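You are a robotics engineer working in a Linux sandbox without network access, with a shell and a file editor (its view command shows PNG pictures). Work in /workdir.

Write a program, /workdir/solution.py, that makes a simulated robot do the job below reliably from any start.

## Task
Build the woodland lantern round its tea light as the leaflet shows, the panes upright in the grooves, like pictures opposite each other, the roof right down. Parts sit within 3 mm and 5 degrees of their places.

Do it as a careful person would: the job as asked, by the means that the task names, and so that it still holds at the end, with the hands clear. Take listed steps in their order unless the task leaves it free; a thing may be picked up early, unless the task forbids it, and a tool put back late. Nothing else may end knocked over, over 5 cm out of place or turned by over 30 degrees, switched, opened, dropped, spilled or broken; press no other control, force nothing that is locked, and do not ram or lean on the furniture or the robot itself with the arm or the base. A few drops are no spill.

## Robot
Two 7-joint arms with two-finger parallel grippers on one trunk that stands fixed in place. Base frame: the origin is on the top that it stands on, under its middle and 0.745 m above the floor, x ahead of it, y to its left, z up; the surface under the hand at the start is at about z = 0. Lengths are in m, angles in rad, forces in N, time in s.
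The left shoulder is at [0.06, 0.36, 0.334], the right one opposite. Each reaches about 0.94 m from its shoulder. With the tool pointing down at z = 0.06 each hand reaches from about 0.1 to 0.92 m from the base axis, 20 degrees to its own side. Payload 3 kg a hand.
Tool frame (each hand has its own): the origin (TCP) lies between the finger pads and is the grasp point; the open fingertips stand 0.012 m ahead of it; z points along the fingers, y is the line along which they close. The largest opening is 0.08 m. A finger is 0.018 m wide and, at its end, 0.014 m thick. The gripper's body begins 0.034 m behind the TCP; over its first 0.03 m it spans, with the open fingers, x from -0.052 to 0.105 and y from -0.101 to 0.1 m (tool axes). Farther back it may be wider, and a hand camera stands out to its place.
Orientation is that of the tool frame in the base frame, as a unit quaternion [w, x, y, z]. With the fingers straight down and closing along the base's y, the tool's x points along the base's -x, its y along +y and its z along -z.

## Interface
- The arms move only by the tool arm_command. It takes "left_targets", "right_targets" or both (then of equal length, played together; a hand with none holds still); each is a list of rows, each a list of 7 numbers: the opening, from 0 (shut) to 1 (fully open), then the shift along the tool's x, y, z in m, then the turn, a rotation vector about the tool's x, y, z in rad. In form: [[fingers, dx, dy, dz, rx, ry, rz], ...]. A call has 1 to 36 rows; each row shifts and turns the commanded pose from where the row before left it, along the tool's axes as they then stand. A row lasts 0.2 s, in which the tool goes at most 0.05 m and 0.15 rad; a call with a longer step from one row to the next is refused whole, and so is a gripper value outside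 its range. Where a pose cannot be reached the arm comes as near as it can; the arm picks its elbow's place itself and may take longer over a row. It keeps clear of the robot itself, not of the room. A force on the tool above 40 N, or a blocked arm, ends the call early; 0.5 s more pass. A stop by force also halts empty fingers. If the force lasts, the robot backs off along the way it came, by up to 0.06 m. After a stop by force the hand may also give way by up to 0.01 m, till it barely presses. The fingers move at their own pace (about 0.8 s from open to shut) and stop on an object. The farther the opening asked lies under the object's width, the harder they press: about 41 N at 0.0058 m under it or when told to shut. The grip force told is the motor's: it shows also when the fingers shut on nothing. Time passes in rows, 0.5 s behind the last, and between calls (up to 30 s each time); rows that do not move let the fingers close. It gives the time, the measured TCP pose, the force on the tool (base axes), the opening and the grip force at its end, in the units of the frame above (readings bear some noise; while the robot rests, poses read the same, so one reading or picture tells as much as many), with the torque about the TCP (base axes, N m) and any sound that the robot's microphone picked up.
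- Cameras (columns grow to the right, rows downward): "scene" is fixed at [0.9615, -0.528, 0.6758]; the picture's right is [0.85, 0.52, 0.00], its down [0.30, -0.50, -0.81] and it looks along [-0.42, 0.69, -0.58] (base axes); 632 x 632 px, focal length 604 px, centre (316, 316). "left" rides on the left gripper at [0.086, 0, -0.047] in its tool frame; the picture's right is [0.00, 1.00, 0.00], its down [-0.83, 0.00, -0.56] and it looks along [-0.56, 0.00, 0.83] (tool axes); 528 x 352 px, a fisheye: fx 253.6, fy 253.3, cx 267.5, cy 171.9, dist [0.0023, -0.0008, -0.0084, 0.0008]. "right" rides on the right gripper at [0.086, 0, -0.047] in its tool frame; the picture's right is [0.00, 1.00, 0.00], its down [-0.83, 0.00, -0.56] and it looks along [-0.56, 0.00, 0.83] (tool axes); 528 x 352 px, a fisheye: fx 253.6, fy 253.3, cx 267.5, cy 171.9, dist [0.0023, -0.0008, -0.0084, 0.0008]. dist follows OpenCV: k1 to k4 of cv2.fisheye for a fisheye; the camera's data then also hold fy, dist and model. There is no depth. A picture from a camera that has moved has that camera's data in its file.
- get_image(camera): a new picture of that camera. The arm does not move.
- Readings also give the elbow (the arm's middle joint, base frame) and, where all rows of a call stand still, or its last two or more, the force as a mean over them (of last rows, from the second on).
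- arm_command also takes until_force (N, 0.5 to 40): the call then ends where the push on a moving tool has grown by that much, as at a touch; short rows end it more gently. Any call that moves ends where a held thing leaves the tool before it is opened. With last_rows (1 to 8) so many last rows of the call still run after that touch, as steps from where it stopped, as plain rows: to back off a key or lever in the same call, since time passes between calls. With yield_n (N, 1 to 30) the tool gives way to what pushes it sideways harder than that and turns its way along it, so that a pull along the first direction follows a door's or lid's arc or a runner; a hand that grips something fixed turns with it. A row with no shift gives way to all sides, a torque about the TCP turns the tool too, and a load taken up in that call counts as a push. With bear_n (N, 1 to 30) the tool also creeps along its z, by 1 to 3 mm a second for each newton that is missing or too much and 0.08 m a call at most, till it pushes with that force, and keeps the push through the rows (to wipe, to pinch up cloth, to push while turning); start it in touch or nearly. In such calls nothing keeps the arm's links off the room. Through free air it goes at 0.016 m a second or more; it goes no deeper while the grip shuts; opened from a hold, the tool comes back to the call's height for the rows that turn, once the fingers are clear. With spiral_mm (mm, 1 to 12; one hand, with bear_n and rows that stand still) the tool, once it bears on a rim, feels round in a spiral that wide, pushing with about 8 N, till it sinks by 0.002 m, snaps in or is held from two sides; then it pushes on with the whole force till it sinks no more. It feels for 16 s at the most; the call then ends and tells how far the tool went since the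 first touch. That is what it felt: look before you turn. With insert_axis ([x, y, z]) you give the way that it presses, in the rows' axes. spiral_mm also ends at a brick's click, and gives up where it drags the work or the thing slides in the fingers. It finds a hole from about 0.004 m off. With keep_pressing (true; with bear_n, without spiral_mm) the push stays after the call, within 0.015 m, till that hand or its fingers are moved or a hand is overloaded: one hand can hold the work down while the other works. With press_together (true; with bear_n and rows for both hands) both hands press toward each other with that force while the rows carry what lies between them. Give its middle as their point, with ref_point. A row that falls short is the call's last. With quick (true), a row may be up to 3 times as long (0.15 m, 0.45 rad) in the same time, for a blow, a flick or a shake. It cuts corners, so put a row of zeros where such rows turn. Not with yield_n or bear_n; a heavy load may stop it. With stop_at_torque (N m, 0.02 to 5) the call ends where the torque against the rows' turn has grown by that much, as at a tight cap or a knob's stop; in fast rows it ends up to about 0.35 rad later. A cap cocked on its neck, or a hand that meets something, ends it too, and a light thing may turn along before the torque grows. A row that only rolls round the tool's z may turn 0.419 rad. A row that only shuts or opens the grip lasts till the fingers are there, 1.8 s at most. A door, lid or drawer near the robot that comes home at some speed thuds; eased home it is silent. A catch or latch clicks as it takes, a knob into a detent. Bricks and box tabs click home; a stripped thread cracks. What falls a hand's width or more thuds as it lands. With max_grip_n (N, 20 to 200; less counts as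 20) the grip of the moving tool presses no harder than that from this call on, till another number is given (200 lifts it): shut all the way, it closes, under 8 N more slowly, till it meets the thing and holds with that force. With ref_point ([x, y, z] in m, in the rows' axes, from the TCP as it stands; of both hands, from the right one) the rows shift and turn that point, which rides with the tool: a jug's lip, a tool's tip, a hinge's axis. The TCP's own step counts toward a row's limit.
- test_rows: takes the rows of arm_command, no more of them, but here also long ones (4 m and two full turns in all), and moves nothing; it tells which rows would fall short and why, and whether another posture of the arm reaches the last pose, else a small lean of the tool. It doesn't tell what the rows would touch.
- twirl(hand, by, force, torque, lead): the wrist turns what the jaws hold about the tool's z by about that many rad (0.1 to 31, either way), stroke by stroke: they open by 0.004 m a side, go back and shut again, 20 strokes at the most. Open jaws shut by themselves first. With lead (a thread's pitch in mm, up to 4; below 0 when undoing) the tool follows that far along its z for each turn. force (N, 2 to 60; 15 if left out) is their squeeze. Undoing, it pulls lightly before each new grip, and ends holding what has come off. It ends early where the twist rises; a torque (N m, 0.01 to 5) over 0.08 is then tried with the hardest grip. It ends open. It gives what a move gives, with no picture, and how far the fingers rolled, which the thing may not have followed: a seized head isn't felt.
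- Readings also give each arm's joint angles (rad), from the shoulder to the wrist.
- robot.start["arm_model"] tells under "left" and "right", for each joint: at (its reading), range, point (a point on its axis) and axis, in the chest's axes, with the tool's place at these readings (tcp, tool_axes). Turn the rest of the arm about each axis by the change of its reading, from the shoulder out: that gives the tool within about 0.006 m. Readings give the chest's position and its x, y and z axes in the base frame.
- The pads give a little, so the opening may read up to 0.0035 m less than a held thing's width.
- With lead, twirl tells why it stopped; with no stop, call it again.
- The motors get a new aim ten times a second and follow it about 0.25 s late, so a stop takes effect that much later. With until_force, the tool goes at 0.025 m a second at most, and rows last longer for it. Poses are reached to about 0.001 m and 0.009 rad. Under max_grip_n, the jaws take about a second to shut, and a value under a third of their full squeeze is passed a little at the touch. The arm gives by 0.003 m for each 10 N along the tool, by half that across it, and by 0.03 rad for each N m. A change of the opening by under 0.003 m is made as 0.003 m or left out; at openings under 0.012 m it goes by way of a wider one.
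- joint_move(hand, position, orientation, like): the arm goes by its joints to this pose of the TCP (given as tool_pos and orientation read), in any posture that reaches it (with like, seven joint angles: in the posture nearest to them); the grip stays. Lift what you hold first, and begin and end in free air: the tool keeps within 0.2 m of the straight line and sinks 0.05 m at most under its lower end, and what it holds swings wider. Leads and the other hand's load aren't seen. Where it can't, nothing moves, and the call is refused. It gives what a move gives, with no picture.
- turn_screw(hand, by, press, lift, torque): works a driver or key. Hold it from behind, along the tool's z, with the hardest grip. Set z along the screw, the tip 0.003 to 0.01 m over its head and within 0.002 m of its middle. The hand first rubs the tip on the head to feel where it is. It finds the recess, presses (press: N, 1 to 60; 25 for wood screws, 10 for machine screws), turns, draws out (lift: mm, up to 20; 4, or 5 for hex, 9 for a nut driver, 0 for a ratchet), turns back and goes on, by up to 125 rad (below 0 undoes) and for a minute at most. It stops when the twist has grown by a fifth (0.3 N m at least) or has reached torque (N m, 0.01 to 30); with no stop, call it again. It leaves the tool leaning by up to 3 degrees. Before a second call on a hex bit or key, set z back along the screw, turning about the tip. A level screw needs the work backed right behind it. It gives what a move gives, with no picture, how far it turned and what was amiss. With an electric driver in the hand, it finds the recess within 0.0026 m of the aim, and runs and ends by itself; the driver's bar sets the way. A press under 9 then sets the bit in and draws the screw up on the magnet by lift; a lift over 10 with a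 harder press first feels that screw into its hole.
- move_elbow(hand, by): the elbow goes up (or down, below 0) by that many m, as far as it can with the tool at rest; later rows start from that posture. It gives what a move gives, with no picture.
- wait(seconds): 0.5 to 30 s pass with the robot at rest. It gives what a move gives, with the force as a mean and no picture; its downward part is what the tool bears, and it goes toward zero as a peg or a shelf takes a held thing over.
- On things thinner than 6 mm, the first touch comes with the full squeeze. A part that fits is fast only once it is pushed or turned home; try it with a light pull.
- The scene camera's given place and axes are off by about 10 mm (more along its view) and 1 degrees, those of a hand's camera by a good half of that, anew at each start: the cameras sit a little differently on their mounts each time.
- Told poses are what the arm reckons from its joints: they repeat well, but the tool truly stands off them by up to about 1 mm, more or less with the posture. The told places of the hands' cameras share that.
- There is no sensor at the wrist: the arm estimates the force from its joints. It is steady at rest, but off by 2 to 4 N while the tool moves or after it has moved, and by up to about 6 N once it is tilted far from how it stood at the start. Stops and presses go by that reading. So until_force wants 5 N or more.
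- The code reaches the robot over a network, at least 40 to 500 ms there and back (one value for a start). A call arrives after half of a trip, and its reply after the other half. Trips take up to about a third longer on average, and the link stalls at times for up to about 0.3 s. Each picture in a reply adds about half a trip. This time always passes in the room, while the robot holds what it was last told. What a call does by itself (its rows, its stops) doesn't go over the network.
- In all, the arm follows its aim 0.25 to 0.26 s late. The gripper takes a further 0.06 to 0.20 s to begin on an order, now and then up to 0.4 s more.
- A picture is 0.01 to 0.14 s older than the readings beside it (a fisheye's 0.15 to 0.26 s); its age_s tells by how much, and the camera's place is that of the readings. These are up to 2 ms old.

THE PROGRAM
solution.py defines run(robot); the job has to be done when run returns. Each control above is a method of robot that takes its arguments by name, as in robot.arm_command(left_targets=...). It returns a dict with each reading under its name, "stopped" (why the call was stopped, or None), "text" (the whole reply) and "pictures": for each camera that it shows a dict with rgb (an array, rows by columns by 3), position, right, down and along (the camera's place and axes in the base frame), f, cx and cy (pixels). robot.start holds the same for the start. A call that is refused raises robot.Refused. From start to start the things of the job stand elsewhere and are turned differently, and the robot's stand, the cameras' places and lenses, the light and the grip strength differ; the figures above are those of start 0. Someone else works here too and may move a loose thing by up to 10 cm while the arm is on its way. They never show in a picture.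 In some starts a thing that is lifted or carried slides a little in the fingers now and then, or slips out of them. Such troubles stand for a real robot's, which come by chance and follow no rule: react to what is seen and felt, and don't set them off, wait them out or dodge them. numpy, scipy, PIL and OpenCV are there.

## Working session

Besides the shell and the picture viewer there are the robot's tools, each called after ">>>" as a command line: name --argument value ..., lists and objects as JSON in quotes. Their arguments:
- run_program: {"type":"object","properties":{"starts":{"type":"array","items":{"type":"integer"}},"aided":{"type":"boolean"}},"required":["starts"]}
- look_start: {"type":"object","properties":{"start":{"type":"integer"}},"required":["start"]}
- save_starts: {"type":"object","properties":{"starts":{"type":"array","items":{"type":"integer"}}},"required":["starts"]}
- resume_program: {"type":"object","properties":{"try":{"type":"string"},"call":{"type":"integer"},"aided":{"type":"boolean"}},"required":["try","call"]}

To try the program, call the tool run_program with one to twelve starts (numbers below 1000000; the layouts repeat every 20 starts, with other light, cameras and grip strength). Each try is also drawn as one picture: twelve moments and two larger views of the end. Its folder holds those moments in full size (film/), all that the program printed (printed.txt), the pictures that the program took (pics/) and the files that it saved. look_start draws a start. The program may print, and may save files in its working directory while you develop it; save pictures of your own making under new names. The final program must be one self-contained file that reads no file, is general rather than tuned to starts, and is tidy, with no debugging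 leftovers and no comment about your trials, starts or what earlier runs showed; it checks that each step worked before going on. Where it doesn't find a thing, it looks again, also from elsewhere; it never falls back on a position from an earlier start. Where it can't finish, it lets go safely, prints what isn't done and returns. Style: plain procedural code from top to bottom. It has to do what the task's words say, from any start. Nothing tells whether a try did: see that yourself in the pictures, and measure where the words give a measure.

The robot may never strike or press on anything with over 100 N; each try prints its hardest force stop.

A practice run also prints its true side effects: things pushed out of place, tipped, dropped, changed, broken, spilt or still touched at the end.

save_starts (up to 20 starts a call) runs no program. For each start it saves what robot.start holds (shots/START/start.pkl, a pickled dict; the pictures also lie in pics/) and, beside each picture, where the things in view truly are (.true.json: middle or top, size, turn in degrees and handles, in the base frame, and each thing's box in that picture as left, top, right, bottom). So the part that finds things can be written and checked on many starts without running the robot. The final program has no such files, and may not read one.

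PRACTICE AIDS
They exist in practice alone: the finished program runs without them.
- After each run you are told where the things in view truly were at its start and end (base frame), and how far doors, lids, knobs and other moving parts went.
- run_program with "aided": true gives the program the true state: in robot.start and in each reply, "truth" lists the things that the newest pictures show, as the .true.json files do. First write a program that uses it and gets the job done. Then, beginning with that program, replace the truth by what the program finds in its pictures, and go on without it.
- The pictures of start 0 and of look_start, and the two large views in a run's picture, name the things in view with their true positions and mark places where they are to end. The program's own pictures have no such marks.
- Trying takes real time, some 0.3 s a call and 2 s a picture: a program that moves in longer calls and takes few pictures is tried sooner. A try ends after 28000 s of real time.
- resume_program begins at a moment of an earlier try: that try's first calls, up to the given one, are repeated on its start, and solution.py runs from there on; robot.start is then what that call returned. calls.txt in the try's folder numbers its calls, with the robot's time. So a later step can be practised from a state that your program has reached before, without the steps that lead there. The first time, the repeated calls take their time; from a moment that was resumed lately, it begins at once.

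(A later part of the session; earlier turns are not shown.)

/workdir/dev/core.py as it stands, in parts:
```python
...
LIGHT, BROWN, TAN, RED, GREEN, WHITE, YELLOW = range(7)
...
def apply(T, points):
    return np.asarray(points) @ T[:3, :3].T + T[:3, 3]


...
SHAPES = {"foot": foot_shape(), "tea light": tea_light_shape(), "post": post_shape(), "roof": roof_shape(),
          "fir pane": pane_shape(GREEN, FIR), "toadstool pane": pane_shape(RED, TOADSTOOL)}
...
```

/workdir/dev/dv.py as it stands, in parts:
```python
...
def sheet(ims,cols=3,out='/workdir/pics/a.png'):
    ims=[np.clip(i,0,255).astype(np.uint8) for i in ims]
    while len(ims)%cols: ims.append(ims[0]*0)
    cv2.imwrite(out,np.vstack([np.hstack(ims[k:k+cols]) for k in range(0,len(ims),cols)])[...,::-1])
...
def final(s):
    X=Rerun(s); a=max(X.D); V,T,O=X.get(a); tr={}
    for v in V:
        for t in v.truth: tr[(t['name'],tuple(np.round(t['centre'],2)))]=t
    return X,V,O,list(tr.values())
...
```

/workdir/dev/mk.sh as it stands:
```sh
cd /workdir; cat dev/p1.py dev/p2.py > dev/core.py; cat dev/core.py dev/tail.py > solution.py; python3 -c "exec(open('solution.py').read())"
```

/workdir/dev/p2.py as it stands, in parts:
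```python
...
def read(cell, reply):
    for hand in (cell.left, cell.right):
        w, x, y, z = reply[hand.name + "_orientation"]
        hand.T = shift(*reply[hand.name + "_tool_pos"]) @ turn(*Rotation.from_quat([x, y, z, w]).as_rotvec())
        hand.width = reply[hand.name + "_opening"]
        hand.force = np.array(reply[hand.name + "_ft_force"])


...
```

```bash
cd /workdir && cat dev/p2.py
```

```text
# ---------------------------------------------------------------- hands

class Trouble(Exception):
    """A step did not work out."""


def tool_pose(position, yaw=0.0, pitch=0.0):
    """Fingers down, the camera looking along yaw; a pitch below 0 raises its look."""
    return shift(*position) @ turn(z=yaw) @ turn(y=np.pi + pitch)


def read(cell, reply):
    for hand in (cell.left, cell.right):
        w, x, y, z = reply[hand.name + "_orientation"]
        hand.T = shift(*reply[hand.name + "_tool_pos"]) @ turn(*Rotation.from_quat([x, y, z, w]).as_rotvec())
        hand.width = reply[hand.name + "_opening"]
        hand.force = np.array(reply[hand.name + "_ft_force"])


def between(A, B, share):
    T = A @ turn(*offset(A, B)[3:] * share)
    T[:3, 3] += (B[:3, 3] - A[:3, 3]) * share
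    return T


def move(cell, hand, goals, opening=None, pace=0.04, **options):
    """Takes the tool through the goals in straight lines; tells why it stopped early, if it did.

    Rows build on the commanded pose, so hand.aim keeps track of that.
    """
    if opening is not None:
        hand.opening = opening
    path = [hand.aim]
    for goal in goals:
        start, way = path[-1], offset(path[-1], goal)
        count = int(max(1, np.ceil(norm(way[:3]) / pace), np.ceil(norm(way[3:]) / 0.12)))
        path += [between(start, goal, (k + 1) / count) for k in range(count)]
    for first in range(0, len(path) - 1, 36):
        legs = list(zip(path[first:first + 36], path[first + 1:]))
        rows = [[hand.opening / 0.08, *offset(A, B).tolist()] for A, B in legs]
        reply = cell.robot.arm_command(**{hand.name + "_targets": rows}, **options)
        read(cell, reply)
        hand.aim = legs[-1][1]
        if reply["stopped"]:
            passed = [between(A, B, share) for A, B in legs for share in np.linspace(0, 1, 41)]
            hand.aim = min(passed, key=lambda T: norm(offset(T, hand.T) * (1, 1, 1, 0.1, 0.1, 0.1)))
            return reply["stopped"]
    return None


def look(cell, hand):
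    picture = cell.robot.get_image(camera=hand.name)["pictures"][hand.name]
    hand.gain = white_balance(picture["rgb"], hand.gain)
    grippers = [(h.T, gripper_solids(h.width), 0.002) for h in (cell.left, cell.right)]
    return make_view(picture, hand.T, hand.mount, hand.gain, grippers)


def white_balance(rgb, otherwise):
    """Gains that give the blue-grey kit board its usual colour."""
    r, g, b = cv2.blur(rgb[:220], (5, 5)).astype(float).transpose(2, 0, 1)
    board = (b > 1.03 * r) & (g > r) & (g > 70)
    if board.sum() < 8000:
        return otherwise
    return np.array([135, 149, 158]) / np.median(rgb[:220][board], axis=0)


def partner(cell, hand):
    return cell.right if hand is cell.left else cell.left


def raised(T, height):
    return shift(z=height) @ T


def obstacles(cell, apart_from):
    """Points on all that stands on the table: the known parts and the leaflet."""
    return np.concatenate([cell.leaflet] + [apply(world(part), SHAPES[part.name].points)
                                            for part in cell.parts if part is not apart_from])


def clearance(points, tool, opening):
    """The least distance of the gripper, with its camera, from the points."""
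    local = apply(inv(tool), points)
    solids = gripper_solids(opening) + [planes(box((-0.052, 0.105), (-0.04, 0.04), (-0.1, -0.034)))]
    return min((local @ solid[:, :3].T + solid[:, 3]).max(axis=1).min() for solid in solids)


def travel(cell, hand, goal, part=None, opening=None):
    """Goes to the goal over whatever stands in the way, with room for a carried part to slide."""
    points = obstacles(cell, part)[len(cell.leaflet):]
    way = goal[:2, 3] - hand.aim[:2, 3]
    flat = points[:, :2] - hand.aim[:2, 3]
    apart = norm(flat - np.outer(np.clip(flat @ way / (way @ way + 1e-9), 0, 1), way), axis=1)
    margins = [(0.16, -0.015), (0.07, 0.03)]
    if part is not None:
        corners = apply(goal @ part.T, SHAPES[part.name].corners) - goal[:3, 3]
        margins.append((norm(corners[:, :2], axis=1).max() + 0.015, 0.028 - corners[:, 2].min()))
    height = max(points[apart < radius, 2].max(initial=BOARD) + above for radius, above in margins)
    over = [raised(T, max(0, height - T[2, 3])) for T in (hand.aim, goal)]
    stopped = move(cell, hand, over + [goal], opening)
    correct_aim(hand, stopped)
    return stopped


def correct_aim(hand, stopped):
    """In free air the tool stands where it is commanded, so a clear difference is an error in hand.aim."""
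    error = hand.T[:3, 3] - hand.aim[:3, 3]
    if not stopped and 0.0012 < norm(error) < 0.02:
        hand.aim = shift(*error) @ hand.aim


# ---------------------------------------------------------------- looking round

def resting_pose(cell, hand):
    return tool_pose((0.48, cell.middle[1] + hand.side * 0.28, 0.31), 0, 0.2)


def watching_pose(cell, hand):
    return tool_pose(cell.foot.T[:3, 3] + (0.13, hand.side * 0.17, 0.17), -hand.side * 2.22, -0.55)


def survey_poses(cell, hand):
    """Where a hand sees its half of the board from: aslant, from above and from behind."""
    return [watching_pose(cell, hand),
            tool_pose(cell.middle + (0, hand.side * 0.2, 0.2), -hand.side * QUARTER, 0.5),
            tool_pose(cell.middle + (-0.03, hand.side * 0.2, 0.22), 0, 0.2)]


def tour(cell, hand, goals):
    views = []
    for goal in goals:
        travel(cell, hand, goal)
        views.append(look(cell, hand))
    return views


def sight_foot(view, near=None):
    """Finds the foot in one picture of a camera whose place, most of all along its view, is not yet known."""
    found = []
    for depth in (0, 0.012, -0.012, 0.024, -0.024):
        view.T = view.told @ MOUNT @ shift(z=depth) @ inv(MOUNT)
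        for foot in search([view], "foot", [], near=near):
            foot.seen_from = view.T
            found.append(foot)
        if any(foot.share > 0.78 for foot in found):
            break
    return max(found, key=lambda foot: foot.share, default=None)


def find_foot(cell):
    """Finds the foot roughly, with cameras that are not yet calibrated."""
    for nudge in ((0, 0, 0), (-0.05, 0, 0.04), (0.08, 0, 0)):
        for hand in (cell.left, cell.right):
            move(cell, hand, [shift(*nudge) @ resting_pose(cell, hand)])
        feet = [sight_foot(look(cell, hand)) for hand in (cell.left, cell.right)]
        feet = [foot for foot in feet if foot and foot.share > 0.72]
        if feet:
            return max(feet, key=lambda foot: foot.share)
    raise Trouble("the foot was not found")


def level(T):
    return shift(*T[:2, 3], BOARD) @ turn(z=heading(T))


def calibrate(cell, hand):
    """Finds where the camera really sits on the hand, from views of the foot all round."""
    foot = cell.foot
    centre = foot.T[:3, 3]
    around = [tool_pose(centre + (0, 0, 0.16), hand.side * 0.7), tool_pose(centre + (0.02, 0, 0.15)),
              tool_pose(centre + (0, 0, 0.16), -hand.side * QUARTER)]
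    views = tour(cell, hand, around + survey_poses(cell, hand) + [resting_pose(cell, hand)])
    good = []
    for view in views:
        seen = sight_foot(view, centre)
        view.T = view.told
        if seen and seen.share > 0.6:
            seen.T = min((seen.T @ T for T in SIDES), key=lambda T: norm(offset(T, foot.T)))
            view.T = foot.T @ inv(seen.T) @ seen.seen_from
            fit([view], [foot], [], [(view, view.T, spread(15, 15, 15, 15, 15, 15))])
            good.append(view)
    if len(good) < 5:
        raise Trouble("the foot was not seen well enough to calibrate the cameras")
    free = [(foot, level(foot.T), spread(20, 20, 0.4, 1, 1, 50)), (hand.mount, MOUNT, spread(8, 8, 15, 10, 10, 10))]
    fit(good, [foot], [], free + [(view, view.told, ARM_SPREAD) for view in good], (3, 3, 2, 1.5))
    note("cal", hand.name, len(good), offset(MOUNT, hand.mount.T) * 1e3, foot.T[:3, 3] * 1e3)
    return views[3:]


def take_stock(cell, views):
    """Looks for all parts that are not built in yet."""
    cell.parts = [part for part in cell.parts if part is cell.foot or part.on is cell.foot]
    for name, count in KIT.items():
        count -= sum(part.name == name for part in cell.parts)
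        if count:
            cell.parts += search(views, name, cell.parts, count)
    note("stock", *[f"{p.name[:4]} {p.share:.2f} {(world(p)[:2, 3] * 1e3).round()}" for p in cell.parts if p.on is None])


def survey(cell):
    views = []
    for hand in (cell.left, cell.right):
        travel(cell, hand, resting_pose(cell, hand), opening=0.08)
    for hand in (cell.left, cell.right):
        views += tour(cell, hand, survey_poses(cell, hand) + [resting_pose(cell, hand)])
    take_stock(cell, views)


# ---------------------------------------------------------------- building

KIT = {"roof": 1, "tea light": 1, "fir pane": 2, "toadstool pane": 2, "post": 4}
FINGERTIP = 0.012

# grasp: height of the grip on the part; width: what the jaws then read; opening: jaws on the way in and out;
# top: height of the face to press on; straddle: jaws for that; turns: how many ways round it looks the same;
# lead: how far above its seat it meets the lantern; slack: how near its line it has to be there
PANE = Record(grasp=0.066, width=0.003, squeeze=200, opening=0.022, top=0.082, straddle=0,
              turns=2, lead=0.086, slack=0.0006)
HANDLING = {"tea light": Record(grasp=0.021, width=0.0365, squeeze=20, opening=0.058, top=0.019, straddle=0.018,
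                                turns=24, lead=0.007, slack=0.0008),
            "post": Record(grasp=0.084, width=0.016, squeeze=200, opening=0.028, top=0.1, straddle=0,
                           turns=4, lead=0.014, slack=0.0006),
            "roof": Record(grasp=0.047, width=0.021, squeeze=200, opening=0.044, top=0.054, straddle=0,
                           turns=4, lead=0.007, slack=0.001),
            "fir pane": PANE, "toadstool pane": PANE}

# the leaflet's steps, with each part's seat in the foot's frame
STEPS = ([("tea light", shift(z=0.013))]
         + [("post", shift(x, y, 0.006)) for x in (-0.04, 0.04) for y in (-0.04, 0.04)]
         + [("fir pane", shift(x, 0, 0.02) @ turn(z=QUARTER)) for x in (-0.04, 0.04)]
         + [("toadstool pane", shift(0, y, 0.02)) for y in (-0.04, 0.04)]
         + [("roof", shift(z=0.099))])


def ways_round(part, T):
    count = HANDLING[part.name].turns
    return [T @ turn(z=2 * np.pi * k / count) for k in range(count)]


def awkwardness(hand, yaw):
    """How far a heading of the hand is from its most comfortable one."""
    return abs((yaw + hand.side * 0.6 + np.pi) % (2 * np.pi) - np.pi)


def grasp_pose(part, T):
    return T @ shift(z=HANDLING[part.name].grasp) @ turn(y=np.pi)


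def still_there(cell, hand, part):
    """Takes a close look at a standing part and brings its pose up to date."""
    view = look(cell, hand)
    fit([view], [part], cell.parts, [(part, part.T, spread(2, 2, 0.3, 5, 5, 40))], (6, 4, 3, 2, 1.5))
    share = support([view], part, cell.parts)
    note("  look", round(share, 2), part.T[:3, 3] * 1e3, draw=([view], [part], cell.parts))
    return share > 0.45


def holds(hand, part):
    return part.on is hand and hand.width > HANDLING[part.name].width - 0.0025


def check_hold(hand, part):
    if not holds(hand, part):
        raise Trouble("it slipped from the fingers")


def pick(cell, hand, part):
    how = HANDLING[part.name]
    others = obstacles(cell, part)
    part.T = max((T for T in ways_round(part, level(part.T)) if awkwardness(hand, heading(T)) < 1.7),
                 key=lambda T: min(clearance(others, grasp_pose(part, T), how.opening), 0.008)
                 - 0.002 * awkwardness(hand, heading(T)))
    travel(cell, hand, raised(grasp_pose(part, part.T), 0.05), opening=how.opening)
    if not still_there(cell, hand, part):
        raise Trouble("it is not where it was seen")
    grasp = grasp_pose(part, level(part.T))
    move(cell, hand, [raised(grasp, 0.035)])
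    if move(cell, hand, [grasp], until_force=10):
        raise Trouble("the fingers met something on the way down")
    move(cell, hand, [hand.aim], 0, max_grip_n=how.squeeze)
    note("  grip", hand.width, offset(grasp, hand.T) * 1e3)
    if abs(hand.width - how.width) > 0.002:
        raise Trouble("the grip missed it")
    x, _, z = (inv(hand.T) @ part.T)[:3, 3]
    part.T, part.on = shift(x, 0, z) @ turn(y=np.pi), hand
    move(cell, hand, [raised(hand.aim, 0.02)], pace=0.01)
    check_hold(hand, part)


def gauge(cell, hand, part):
    """Measures the foot, its posts and the part with both cameras, in the working arm's reckoning."""
    foot, watcher = cell.foot, partner(cell, hand)
    own, side = views = [look(cell, hand), look(cell, watcher)]
    posts = [post for post in cell.parts if post.name == "post" and post.on is foot and post is not part]
    free = [(foot, level(foot.T), spread(3, 3, 0.7, 2, 2, 20)), (side, side.told, spread(1.5, 1.5, 1.5, 3, 3, 3))]
    free += [(post, post.seat, spread(0.4, 0.4, 0.2, 15, 15, 20)) for post in posts]
    fit(views, [foot] + posts, cell.parts, free, (5, 4, 3))
    if support(views, foot, cell.parts) < 0.5:
        note("  foot lost", draw=(views, [foot, part] + posts, cell.parts))
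        raise Trouble("the foot is not where it was")
    loose = spread(2, 0.7, 3, 6, 40, 6) if part.on is hand else spread(0.4, 0.4, 0.4, 8, 8, 15)
    if part.on is hand:
        fit(views, [part], cell.parts, [(part, part.T, loose)], (5, 4, 3, 2))
        follow_slide(cell, views, part, loose)
    fit(views, [foot, part] + posts, cell.parts, free + [(part, part.T, loose)], (2, 1.5, 1.5))
    shares = [support([view], p, cell.parts) for p in (foot, part) for view in views]
    note("  gauge", np.round(shares, 2), "seat", offset(foot.T @ part.seat, world(part)) * 1e3,
         *(["hand", offset(inv(grasp_pose(part, np.eye(4))), part.T) * 1e3] if part.on is hand else []),
         draw=(views, [foot, part] + posts, cell.parts))
    return np.mean([support([view], part, cell.parts) for view in views])


def follow_slide(cell, views, part, loose):
    """Tries whether the pictures fit clearly better if the part has slid or swivelled between the fingers."""
    upright = inv(grasp_pose(part, np.eye(4)))
    swivels = [turn(y=angle) @ upright for angle in np.arange(-0.6, 0.61, 0.025)]
    slides = [shift(x, 0, z) for x in np.arange(-0.008, 0.009, 0.002) for z in np.arange(-0.012, 0.034, 0.002)]
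    poses = (np.array(slides)[:, None] @ np.array(swivels)).reshape(-1, 4, 4)
    tracked, before = part.T, matches(views, part, cell.parts)
    part.T = inv(part.on.T) @ best_poses(views, SHAPES[part.name], part.on.T @ poses)[0]
    fit(views, [part], cell.parts, [(part, part.T, loose)], (4, 3, 2))
    after = matches(views, part, cell.parts)
    gain = after.sum() - (~after).sum() - before.sum() + (~before).sum()
    if norm(offset(tracked, part.T) * (1, 1, 1, 0.03, 0.03, 0.03)) > 0.001:
        note("  slide?", gain, f"{before.sum()}/{len(before)} {after.sum()}/{len(after)}", offset(tracked, part.T) * 1e3)
    if gain < 20 or after.mean() < 0.55:
        part.T = tracked


def mouth(cell, part):
    """Where the part has to be when it meets the lantern; panes and roof go by the posts' tops."""
    T = raised(level(cell.foot.T) @ part.seat, HANDLING[part.name].lead + cell.foot.T[2, 3] - BOARD)
    tops = [apply(inv(T) @ world(post), (0, 0, 0.1)) for post in cell.parts
            if post.name == "post" and post.on is cell.foot and part.seat[2, 3] > 0.015]
    tops = np.array([top[:2] for top in tops if norm(top[:2]) < 0.07])
    if len(tops):
        square = np.round(tops / 0.04) * 0.04
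        twist = (square[:, 0] * tops[:, 1] - square[:, 1] * tops[:, 0]).sum() / (square ** 2).sum()
        T = T @ shift(*tops.mean(axis=0)) @ turn(z=twist)
    return T


def entry(cell, part):
    """How far the part's lower corners are off their line, and how far the last of them is in."""
    corners = SHAPES[part.name].corners
    corners = corners[corners[:, 2] == 0]
    errors = apply(inv(mouth(cell, part)) @ world(part), corners) - corners
    sideways = abs(errors.mean(axis=0))[:2] if part.name == "tea light" else abs(errors[:, :2]).max(axis=0)
    if part.name.endswith("pane"):
        sideways[0] /= 2        # its cut corners guide it along its width
    return sideways.max(), -errors[:, 2].max()


def gauge_held(cell, hand, part):
    check_hold(hand, part)
    if gauge(cell, hand, part) < 0.45:
        raise Trouble("it is not seen in the hand")


def line_up(cell, hand, part):
    """Brings the part just over its mouth, looking and correcting till it is on its line.

    The arm sticks in tiny moves, so each correction comes down anew from above.
    """
    for attempt in range(5):
        goal = raised(mouth(cell, part), 0.004) @ inv(part.T)
        if attempt:
            goal = goal @ inv(hand.T) @ hand.aim
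        move(cell, hand, [raised(goal, 0.008), raised(goal, 0.008), goal], until_force=8)
        gauge_held(cell, hand, part)
        note("  line", np.array(entry(cell, part)) * 1e3)
        if entry(cell, part)[0] < HANDLING[part.name].slack:
            return


def height_over_seat(cell, part):
    return offset(cell.foot.T @ part.seat, world(part))[2]


def lower(cell, hand, depth, force):
    """Lowers the tool by depth at most, ending where it bears on something with that force."""
    stopped = move(cell, hand, [raised(hand.aim, -depth)], pace=0.004, until_force=max(5, force - max(0, hand.force[2])))
    note("  lower", round(depth * 1e3, 1), bool(stopped), hand.force, hand.T[:3, 3] * 1e3)
    return stopped


def enter(cell, hand, part):
    """Tries the first few millimetres, and tells whether the part really went in."""
    lower(cell, hand, height_over_seat(cell, part) - HANDLING[part.name].lead + 0.007, 8)
    gauge_held(cell, hand, part)
    sideways, depth = entry(cell, part)
    note("  enter", sideways * 1e3, depth * 1e3)
    return depth > 0.003 and sideways < 0.003


def set_in(cell, hand, part, seat):
    how = HANDLING[part.name]
    part.seat = min(ways_round(part, seat), key=lambda T: awkwardness(hand, heading(cell.foot.T @ T)))
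    travel(cell, hand, raised(mouth(cell, part), 0.028) @ inv(part.T), part)
    for _ in range(5):
        gauge_held(cell, hand, part)
        line_up(cell, hand, part)
        if enter(cell, hand, part):
            break
        move(cell, hand, [raised(hand.aim, 0.014)], pace=0.01)
    else:
        raise Trouble("it does not go in")
    for force in (8, 12, 16, 20):
        lower(cell, hand, height_over_seat(cell, part) + 0.002, force)
        if height_over_seat(cell, part) < 0.002:
            break
    part.T, part.on = part.seat, cell.foot
    move(cell, hand, [hand.aim], min(how.opening, how.width + 0.014))
    correct_aim(hand, move(cell, hand, [raised(hand.aim, 0.04)], pace=0.02))


def press_home(cell, hand, part):
    """Presses on the part with the fingertips; where they come to rest shows whether it is right down."""
    how = HANDLING[part.name]
    touch = cell.foot.T @ part.seat @ shift(z=how.top + FINGERTIP) @ turn(y=np.pi)
    move(cell, hand, [hand.aim], how.straddle)
    move(cell, hand, [raised(touch, 0.022)])
    for force in (7, 14, 20):
        met = lower(cell, hand, hand.aim[2, 3] - touch[2, 3] + 0.007, force) or hand.force[2] > 6
        proud = hand.T[2, 3] - touch[2, 3]
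        if proud < 0.0015:
            break
    note("  press", met and True, round(proud * 1e3, 1))
    correct_aim(hand, move(cell, hand, [raised(touch, 0.04)], pace=0.02))
    if not met or abs(proud) > 0.002:
        raise Trouble("it is not right down")


def check_seated(cell, hand, part):
    """Looks at the part from across the lantern."""
    aside = -1.25 * part.seat[:3, 3] if part.name.endswith("pane") else part.seat[:3, 3]
    goal = hand.aim.copy()
    goal[:2, 3] = apply(cell.foot.T, aside)[:2]
    travel(cell, hand, raised(goal, 0.01), opening=0.06)
    if gauge(cell, hand, part) < 0.4:
        note("NOT SEATED")


def build_in(cell, name, seat):
    for attempt in range(3):
        spare = [part for part in cell.parts if part.name == name and part.on is None]
        if not spare:
            survey(cell)
            continue
        part = min(spare, key=lambda part: norm(part.T[:2, 3] - cell.foot.T[:2, 3]))
        hand = cell.left if part.T[1, 3] > cell.foot.T[1, 3] else cell.right
        note(name, hand.name)
        watcher = partner(cell, hand)
        if norm(offset(watcher.aim, watching_pose(cell, watcher))) > 0.02:
            travel(cell, watcher, watching_pose(cell, watcher), opening=0.08)
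        try:
            pick(cell, hand, part)
            set_in(cell, hand, part, seat)
            press_home(cell, hand, part)
            check_seated(cell, hand, part)
            return
        except Trouble as trouble:
            note("TROUBLE", trouble)
            if holds(hand, part):
                raise
            move(cell, hand, [hand.aim], HANDLING[name].opening)
            move(cell, hand, [raised(hand.aim, 0.06)])
            survey(cell)
    raise Trouble(f"the {name} could not be picked up")


def run(robot):
    left, right = (Record(name=name, side=side, on=None, opening=0.08, gain=np.ones(3), mount=Record(T=MOUNT, on=None))
                   for name, side in (("left", 1), ("right", -1)))
    cell = Record(robot=robot, left=left, right=right, middle=np.array([0.5, 0, BOARD]))
    read(cell, robot.start)
    left.aim, right.aim = left.T, right.T
    cell.foot = find_foot(cell)
    cell.foot.T = level(min((cell.foot.T @ T for T in SIDES), key=lambda T: abs(heading(T))))
    cell.parts, cell.middle = [cell.foot], cell.foot.T[:3, 3]
    cell.leaflet = cell.middle + [(-0.13 - 0.5 * z, y, z) for y in np.arange(-0.35, 0.3, 0.02) for z in np.arange(0, 0.27, 0.02)]
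    travel(cell, right, resting_pose(cell, right))
    take_stock(cell, calibrate(cell, left) + calibrate(cell, right))
    for name, seat in STEPS:
        build_in(cell, name, seat)
    for hand in (left, right):
        travel(cell, hand, resting_pose(cell, hand))
    note("done")
```

```bash
cd /workdir && cat dev/tail.py dev/exp1.py dev/dv.py dev/ov.py dev/st.py dev/tl.py
```

```text
# ---- development wrapper
import pickle as _pickle, sys as _sys, traceback as _tb, time as _time
_run = run
DRAWN = {}; DROP = []
def note(*a, draw=None):
    print('%3d' % len(_REC.log), *[np.array2string(x, precision=2 if abs(x).max() <= 1 else 1, suppress_small=True, max_line_width=200).replace('  ', ' ').replace('  ', ' ').replace('[ ', '[') if isinstance(x, np.ndarray) else x for x in a], flush=True)
    if draw:
        views, targets, parts = draw
        idx = {id(p): i for i, p in enumerate(parts)}
        DRAWN[len(_REC.log)] = ([(v.index, v.T, v.mount.T) for v in views], [(t.name, world(t)) for t in targets], [(p.name, world(p)) for p in parts if not any(p is t for t in targets)])
_look = look
def look(cell, hand):
    v = _look(cell, hand); v.index = len(_REC.log) - 1; return v
class _Rec:
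    def __init__(s, r): s.r = r; s.log = [('start', {}, r.start)]; s.start = r.start; s.Refused = r.Refused
    def __getattr__(s, k):
        def f(**kw):
            if k == 'arm_command' and DROP:
                frac, width = DROP.pop(); key = [a for a in kw if a.endswith('_targets')][0]; rows = [list(r) for r in kw[key]]
                n = int(frac * len(rows)); rows = rows[:n + 3]
                for r in rows[n:]: r[0] = min(1, (width + 0.008) / 0.08)
                s.r.arm_command(**{key: rows + [[rows[-1][0]] + [0] * 6] * 2})
                out = dict(s.r.arm_command(**{key: [[0] * 7]})); out['stopped'] = 'injected drop'
                s.log.append((k, kw, out)); note('NOTE injected drop', n, len(kw[key])); return out
            out = getattr(s.r, k)(**kw); s.log.append((k, kw, out)); return out
        return f
def run(robot):
    rec = _Rec(robot); old = _sys.stdout; _sys.stdout = open('log.txt', 'w'); globals()['_REC'] = rec; t = _time.process_time()
    try: _run(rec)
    except Exception: _tb.print_exc(file=_sys.stdout)
    finally:
        _pickle.dump(DRAWN, open('drawn.pkl', 'wb')); _pickle.dump(rec.log, open('log.pkl', 'wb')); _sys.stdout.close(); _sys.stdout = old
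        print(''.join(open('log.txt').readlines()[-2:])[-300:], 'calls', len(rec.log), 'cpu', round(_time.process_time() - t))

_build = build_in
_state = {}
def build_in(cell, name, seat):
    if 'rng' not in _state:
        _state['rng'] = np.random.default_rng(int(abs(cell.robot.start['left_tool_pos'][0]) * 1e6) + int(cell.robot.start['pictures']['left']['rgb'].sum()))
        _state['post'] = _state['rng'].integers(4); _state['n'] = {}
    rng = _state['rng']; n = _state['n'][name] = _state['n'].get(name, -1) + 1
    if name.endswith('pane') and n != _state.setdefault(name, rng.integers(2)): return
    drop = name.endswith('pane') or (name == 'post' and n == _state['post']) or (name != 'post' and rng.random() < 0.6)
    if name == 'roof' and not drop: return finish(cell)
    if not drop: return _build(cell, name, seat)
    spare = [part for part in cell.parts if part.name == name and part.on is None]
    part = spare[rng.integers(len(spare))] if name.endswith('pane') else min(spare, key=lambda part: norm(part.T[:2, 3] - cell.foot.T[:2, 3]))
    hand = cell.left if part.T[1, 3] > cell.foot.T[1, 3] else cell.right
    travel(cell, partner(cell, hand), watching_pose(cell, partner(cell, hand)), opening=0.08)
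    try:
        pick(cell, hand, part)
        part.seat = min(ways_round(part, seat), key=lambda T: awkwardness(hand, heading(cell.foot.T @ T)))
        DROP.append((rng.random() * 0.95, HANDLING[name].width))
        travel(cell, hand, raised(mouth(cell, part), 0.028) @ inv(part.T), part)
    except Trouble as t: note('TROUBLE', t)
    cell.parts = [p for p in cell.parts if p is not part]
    move(cell, hand, [raised(hand.aim, 0.04)], 0.04)
    if name == 'roof': finish(cell)
def finish(cell):
    views = []
    for hand in (cell.left, cell.right):
        travel(cell, hand, resting_pose(cell, hand), opening=0.08)
    for hand in (cell.left, cell.right):
        views += tour(cell, hand, survey_poses(cell, hand) + [resting_pose(cell, hand)])
    note('final', draw=(views, [], cell.parts))
    cell.robot.get_image(camera='scene')
import sys,pickle,cv2,numpy as np,time,glob
np.set_printoptions(precision=3,suppress=True,linewidth=200)
exec(open('/workdir/dev/p1.py').read()+open('/workdir/dev/p2.py').read())
class Replay:
    class Refused(Exception): pass
    def __init__(s,run): s.log=pickle.load(open(f'/workdir/runs/{run}/log.pkl','rb')); s.start=s.log[0][2]; s.i=0
    def __getattr__(s,k):
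        def f(**kw):
            s.i+=1
            if s.i>=len(s.log) or s.log[s.i][0]!=k: raise EOFError(f'diverged at {s.i}')
            return s.log[s.i][2]
        return f
def newcell(robot):
    left, right = (Record(name=name, side=side, on=None, opening=0.08, gain=np.ones(3), mount=Record(T=MOUNT, on=None)) for name, side in (("left", 1), ("right", -1)))
    cell = Record(robot=robot, left=left, right=right, foot=None, parts=[]); read(cell,robot.start); return cell
def allviews(run):
    R=Replay(run); cell=newcell(R); out=[]
    for i,(k,kw,r) in enumerate(R.log[1:],1):
        if k=='get_image' and kw['camera']!='scene':
            R.i=i-1; v=look(cell,getattr(cell,kw['camera'])); v.h=kw['camera']; v.i=i; v.truth=r.get('truth'); out.append(v)
        elif 'clock' in r: read(cell,r)
    return cell,out
def overlay(v,targets,parts,Z=3,reach=2,pad=12,size=None):
    im=cv2.resize(np.clip(v.image,0,255).astype(np.uint8),None,fx=Z,fy=Z,interpolation=cv2.INTER_CUBIC); U=[]
    for t in targets:
        P,m,g,c=edge_misses(v,t,parts,reach)
        if not len(P): continue
        uv=pixels(v,apply(inv(camera(v)),P)); U.append(uv)
        for a,mm,cc in zip(uv,m,c):
            cv2.circle(im,tuple(np.round((a+.5)*Z-.5).astype(int)),max(1,Z//3),(0,0,255) if cc<.1 else (0,255,0) if abs(mm)<.6 else (255,255,0) if abs(mm)<1.2 else (255,0,255),-1)
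    if size:
        U=np.concatenate(U) if U else np.array([[0,0],[528,352]]); lo,hi=U.min(0)-pad,U.max(0)+pad; c=(lo+hi)/2; s=min(size[0]/(hi-lo)[0],size[1]/(hi-lo)[1])/Z
        M=np.array([[s,0,size[0]/2-s*Z*c[0]],[0,s,size[1]/2-s*Z*c[1]]]); im=cv2.warpAffine(im,M,size,flags=cv2.INTER_AREA if s<1 else cv2.INTER_LINEAR)
    return im
def sheet(ims,cols=3,out='/workdir/pics/a.png'):
    ims=[np.clip(i,0,255).astype(np.uint8) for i in ims]
    while len(ims)%cols: ims.append(ims[0]*0)
    cv2.imwrite(out,np.vstack([np.hstack(ims[k:k+cols]) for k in range(0,len(ims),cols)])[...,::-1])
def mkpart(name,x,y,z=BOARD,yaw=0): return Record(name=name,T=shift(x,y,z)@turn(z=yaw),on=None)
class Rerun:
    def __init__(s,run): s.D=pickle.load(open(f'/workdir/runs/{run}/drawn.pkl','rb')); s.R=Replay(run)
    def cellat(s,i):
        cell=newcell(s.R); read(cell,[r for k,kw,r in s.R.log[:i] if 'clock' in r][-1]); return cell
    def viewat(s,i):
        cell=s.cellat(i); s.R.i=i-1; hand=getattr(cell,s.R.log[i][1]['camera'])
        v=look(cell,hand); v.truth=s.R.log[i][2].get('truth'); v.index=i; return v
    def get(s,a):
        views,targets,others=s.D[a]; V=[]
        for i,t,m in views:
            v=s.viewat(i); v.T=t; v.mount=Record(T=m,on=None); V.append(v)
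        return V,[Record(name=n,T=t,on=None) for n,t in targets],[Record(name=n,T=t,on=None) for n,t in others]
def crop(v,p,half,size=450):
    uv=pixels(v,apply(inv(camera(v)),[p]))[0]; z=size/(2*half*253/norm(camera(v)[:3,3]-p))
    return cv2.warpAffine(v.image,np.array([[z,0,size/2-z*uv[0]],[0,z,size/2-z*uv[1]]]),(size,size),flags=cv2.INTER_CUBIC)
def final(s):
    X=Rerun(s); a=max(X.D); V,T,O=X.get(a); tr={}
    for v in V:
        for t in v.truth: tr[(t['name'],tuple(np.round(t['centre'],2)))]=t
    return X,V,O,list(tr.values())
def closest(V,p,n=1):
    p=np.array(p); ok=[v for v in V if in_picture(v,pixels(v,apply(inv(camera(v)),[p])))[0] and not any(hidden(apply(inv(T),[p]),apply(inv(T),camera(v)[:3,3]),s,.01)[0] for T,S,_ in v.hands for s in S)]
    return sorted(ok,key=lambda v:norm(camera(v)[:3,3]-p))[:n]
exec(open('/workdir/dev/dv.py').read())
run=sys.argv[1]; D=pickle.load(open(f'/workdir/runs/{run}/drawn.pkl','rb')); R=Replay(run); ims=[]
def viewat(i):
    cell=newcell(R)
    read(cell,[r for k,kw,r in R.log[:i] if 'clock' in r][-1]); R.i=i-1
    return look(cell,getattr(cell,R.log[i][1]['camera']))
for a in sys.argv[3:]:
    views,targets,others=D[int(a)]
    T=[Record(name=n,T=t,on=None) for n,t in targets]; O=[Record(name=n,T=t,on=None) for n,t in others]
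    for i,t,m in views:
        v=viewat(i); v.T=t; v.mount=Record(T=m,on=None); W=1800//int(sys.argv[2])
        im=overlay(v,T,T+O,Z=4,size=(W,W)); cv2.putText(im,a,(3,18),0,.7,(255,255,0),2); ims.append(im)
sheet(ims,int(sys.argv[2]))
import sys,re,glob,numpy as np
for d in sorted(glob.glob(f'/workdir/runs/{sys.argv[1]}*')):
    L=open(d+'/log.txt').read().splitlines(); out=[]; cur=''
    for l in L:
        m=re.match(r'\s*\d+ (tea light|post|fir pane|toadstool pane|roof) (left|right)',l)
        if m: cur=m.group(1)
        if re.search('TROUBLE|NOT SEATED|lost|NOTE',l): out.append(cur[:4]+':'+l.strip()[:70])
        m=re.search(r'slide\? (-?\d+) (\d+)/(\d+) (\d+)/(\d+)',l)
        if m and int(m.group(1))>=20 and int(m.group(4))/int(m.group(5))>=.55: out.append(cur[:4]+':'+l.strip())
    print(d.split('/')[-1],'lines',sum(' line ' in l for l in L),'enters',sum(' enter ' in l for l in L),'press',[float(l.split()[-1]) for l in L if ' press ' in l])
    for o in out: print('    ',o)
import sys,pickle,numpy as np
L=pickle.load(open(f'/workdir/runs/{sys.argv[1]}/log.pkl','rb')); a,b=int(sys.argv[2]),int(sys.argv[3]); key=sys.argv[4] if len(sys.argv)>4 else None; last={}
for i,(k,kw,r) in enumerate(L):
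    if not a<=i<=b: continue
    s=f'{i} {k[:4]}'
    for h in('left','right'):
        if h+'_targets' in kw: s+=f" {h[0]} n={len(kw[h+'_targets'])} t={r['clock']:.1f} {np.round(np.array(r[h+'_tool_pos'])*1e3).astype(int)} w={r[h+'_opening']*1e3:.1f} F={np.round(r[h+'_ft_force'])} {(r['stopped'] or '')[:110]} {r.get('sound') or ''}"
    if key:
        for t in r.get('truth') or []:
            if key in t['name']:
                z=(tuple(t['centre']),t['tilt'],t['yaw'])
                if z not in last: s+=f" | {t['name'][:6]} {np.round(np.array(t['centre'])*1e3).astype(int)} tilt {t['tilt']} yaw {t['yaw']}"
                last[z]=1
    if k!='get_image' or '|' in s: print(s)
```

```bash
cd /workdir && sh dev/mk.sh && cat > dev/z.py <<'EOF'
exec(open('/workdir/dev/dv.py').read())
X,V,O,tr=final('014_start44')
sheet([v.image for v in V],3)
for t in tr: print({k:t[k] for k in t if k in('name','centre','tilt','yaw','size')})
print([o.name for o in O])
EOF
python3 dev/z.py; nproc
```

```text
{'name': 'electric tea light', 'centre': [0.559, 0.077, 0.028], 'size': [0.037, 0.037, 0.037], 'yaw': -121.0, 'tilt': 0}
{'name': 'grooved post', 'centre': [0.421, 0.092, 0.059], 'size': [0.016, 0.016, 0.1], 'yaw': 116.0, 'tilt': 0}
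{'name': 'grooved post', 'centre': [0.45, 0.039, 0.065], 'size': [0.016, 0.016, 0.1], 'yaw': 180.0, 'tilt': 0}
{'name': 'grooved post', 'centre': [0.53, -0.04, 0.065], 'size': [0.016, 0.016, 0.1], 'yaw': -180.0, 'tilt': 0}
{'name': 'grooved post', 'centre': [0.53, 0.04, 0.065], 'size': [0.016, 0.016, 0.1], 'yaw': -180.0, 'tilt': 0}
{'name': 'fir pane', 'centre': [0.411, -0.164, 0.05], 'size': [0.072, 0.003, 0.082], 'yaw': 90.0, 'tilt': 6}
{'name': 'toadstool pane', 'centre': [0.415, -0.27, 0.05], 'size': [0.072, 0.003, 0.082], 'yaw': 90.0, 'tilt': 0}
{'name': 'toadstool pane', 'centre': [0.628, -0.065, 0.011], 'size': [0.072, 0.003, 0.082], 'yaw': 114.0, 'tilt': 90}
{'name': 'fir pane', 'centre': [0.51, -0.27, 0.05], 'size': [0.072, 0.003, 0.082], 'yaw': 90.0, 'tilt': 0}
{'name': 'lantern roof', 'centre': [0.557, 0.344, 0.036], 'size': [0.116, 0.116, 0.054], 'yaw': -151.0, 'tilt': 0}
{'name': 'lantern kit board', 'centre': [0.525, 0.0, 0.012], 'size': [0.74, 0.31, 0.023], 'yaw': 90.0, 'tilt': 0}
{'name': 'lantern foot', 'centre': [0.49, 0.0, 0.019], 'size': [0.116, 0.116, 0.02], 'yaw': 90.0, 'tilt': 0}
{'name': 'lantern leaflet', 'centre': [0.241, 0.041, 0.133], 'size': [0.42, 0.193, 0.265], 'yaw': 89.0, 'tilt': 0}
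['foot', 'roof', 'fir pane', 'toadstool pane', 'post', 'post', 'post']
2
```

View /workdir/pics/a.png

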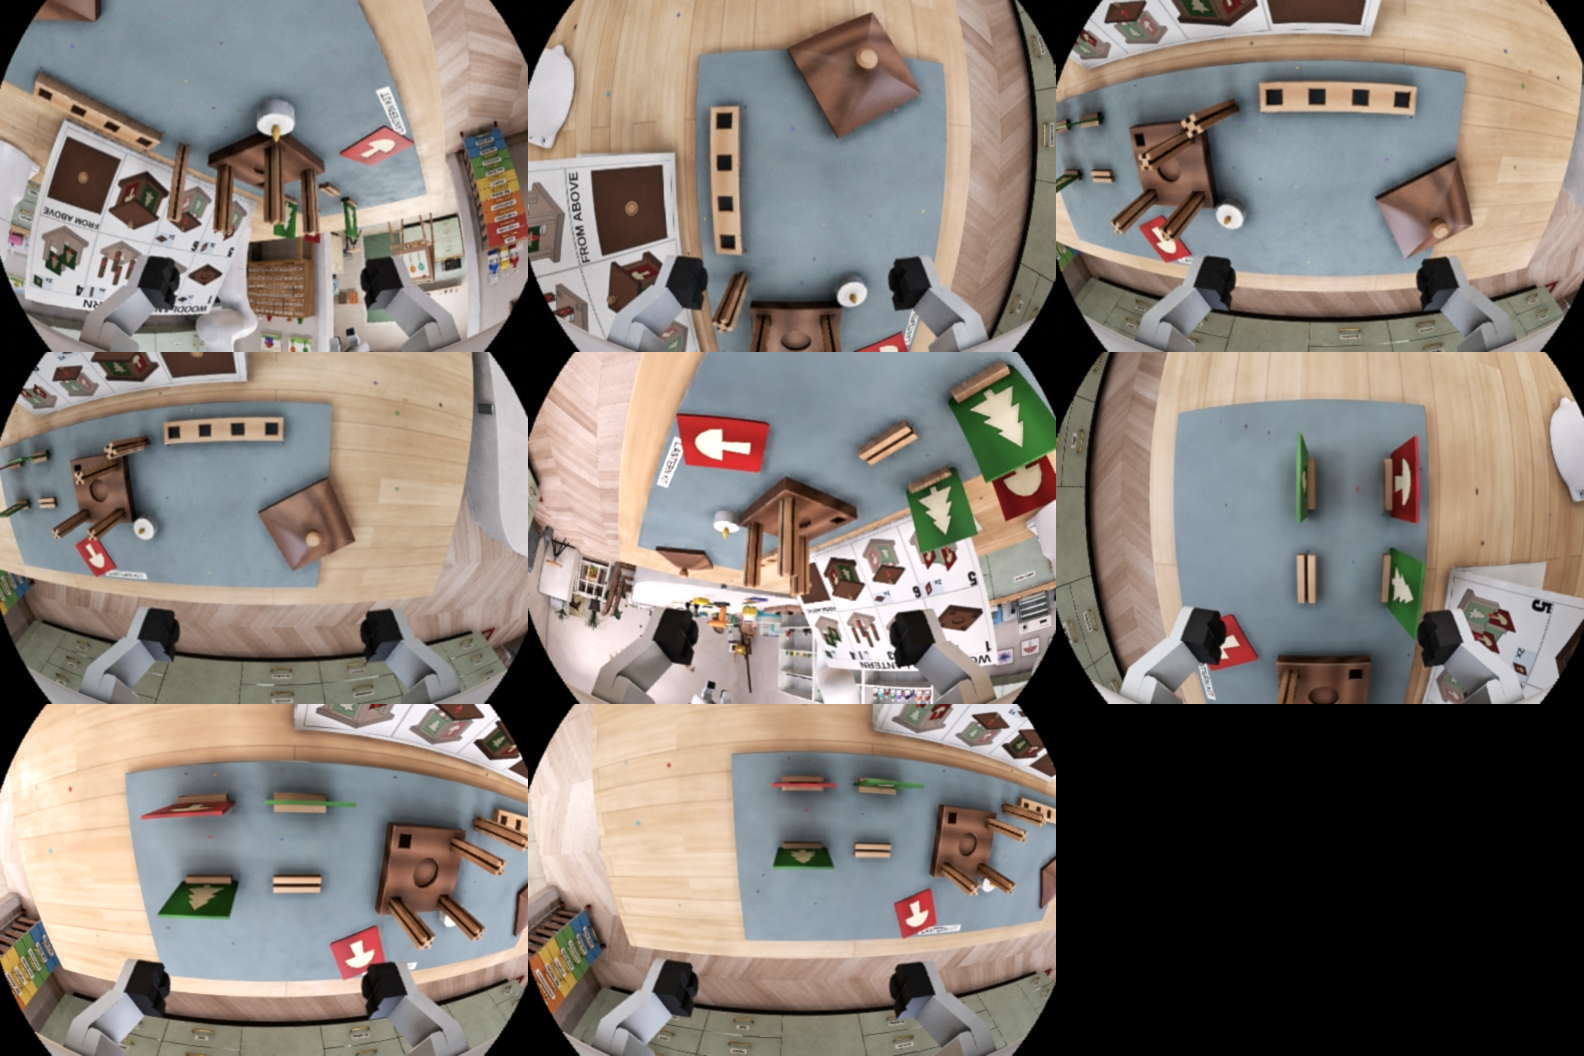

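```bash
cd /workdir && cat > dev/z.py <<'EOF'
exec(open('/workdir/dev/dv.py').read())
ims=[]
for s,k in (('014_start44',2),('014_start45',1),('014_start46',2),('014_start47',3)):
    X,V,O,tr=final(s)
    v=V[k]; ims+=[v.image, np.dstack([v.maps[TAN]]*3)*255, np.dstack([v.maps[BROWN]]*3)*255]
sheet(ims,3)
for s in [40,41,43,44,45,46,47,48,49,50,51]:
    X,V,O,tr=final(f'014_start{s}')
    print(s,[(t['name'][:7],t['centre'],t['tilt']) for t in tr if 'board' not in t['name'] and 'leaf' not in t['name'] and not any(norm(apply(o.T,SHAPES[o.name].middle)-t['centre'])<.006 for o in O)])
EOF
python3 dev/z.py
```

```text
40 [('grooved', [0.473, 0.206, 0.059], 0), ('fir pan', [0.468, -0.079, 0.016], 82), ('toadsto', [0.367, -0.213, 0.011], 104), ('lantern', [0.466, 0.026, 0.14], 7)]
41 [('electri', [0.701, 0.149, 0.023], 15), ('grooved', [0.411, 0.138, 0.017], 90), ('toadsto', [0.425, -0.04, 0.021], 90), ('fir pan', [0.504, -0.15, 0.049], 15), ('lantern', [0.586, 0.145, 0.034], 140)]
43 [('grooved', [0.327, 0.084, 0.017], 90), ('toadsto', [0.408, -0.194, 0.019], 89), ('fir pan', [0.407, -0.16, 0.016], 82), ('lantern', [0.454, 0.218, 0.043], 5)]
44 [('electri', [0.559, 0.077, 0.028], 0), ('grooved', [0.421, 0.092, 0.059], 0), ('fir pan', [0.411, -0.164, 0.05], 6), ('toadsto', [0.628, -0.065, 0.011], 90)]
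45 [('electri', [0.679, 0.245, 0.028], 90), ('grooved', [0.495, 0.159, 0.027], 80), ('toadsto', [0.552, -0.108, 0.03], 90), ('fir pan', [0.517, -0.32, 0.016], 98), ('lantern', [0.519, -0.057, 0.093], 54)]
46 [('grooved', [0.424, 0.153, 0.017], 90), ('fir pan', [0.461, -0.069, 0.05], 6), ('toadsto', [0.52, -0.017, 0.017], 92), ('lantern', [0.573, 0.351, 0.036], 0)]
47 [('grooved', [0.417, 0.217, 0.073], 0), ('fir pan', [0.518, -0.094, 0.049], 164), ('toadsto', [0.506, -0.115, 0.05], 6)]
48 [('electri', [0.714, 0.175, 0.028], 0), ('grooved', [0.449, -0.041, 0.017], 90), ('toadsto', [0.537, 0.025, 0.07], 0), ('fir pan', [0.499, 0.124, 0.045], 90)]
49 [('grooved', [0.528, 0.095, 0.017], 90), ('fir pan', [0.561, -0.213, 0.057], 167), ('toadsto', [0.563, -0.165, 0.05], 5), ('fir pan', [0.56, -0.297, 0.05], 0), ('lantern', [0.589, 0.164, 0.034], 140)]
50 [('grooved', [0.41, -0.168, 0.017], 90), ('fir pan', [0.497, -0.229, 0.042], 90), ('toadsto', [0.449, -0.304, 0.05], 0), ('lantern', [0.515, 0.02, 0.034], 140)]
51 [('grooved', [0.657, -0.041, 0.017], 90), ('fir pan', [0.521, -0.101, 0.016], 87), ('toadsto', [0.566, -0.001, 0.058], 50), ('lantern', [0.597, 0.269, 0.036], 0)]
```

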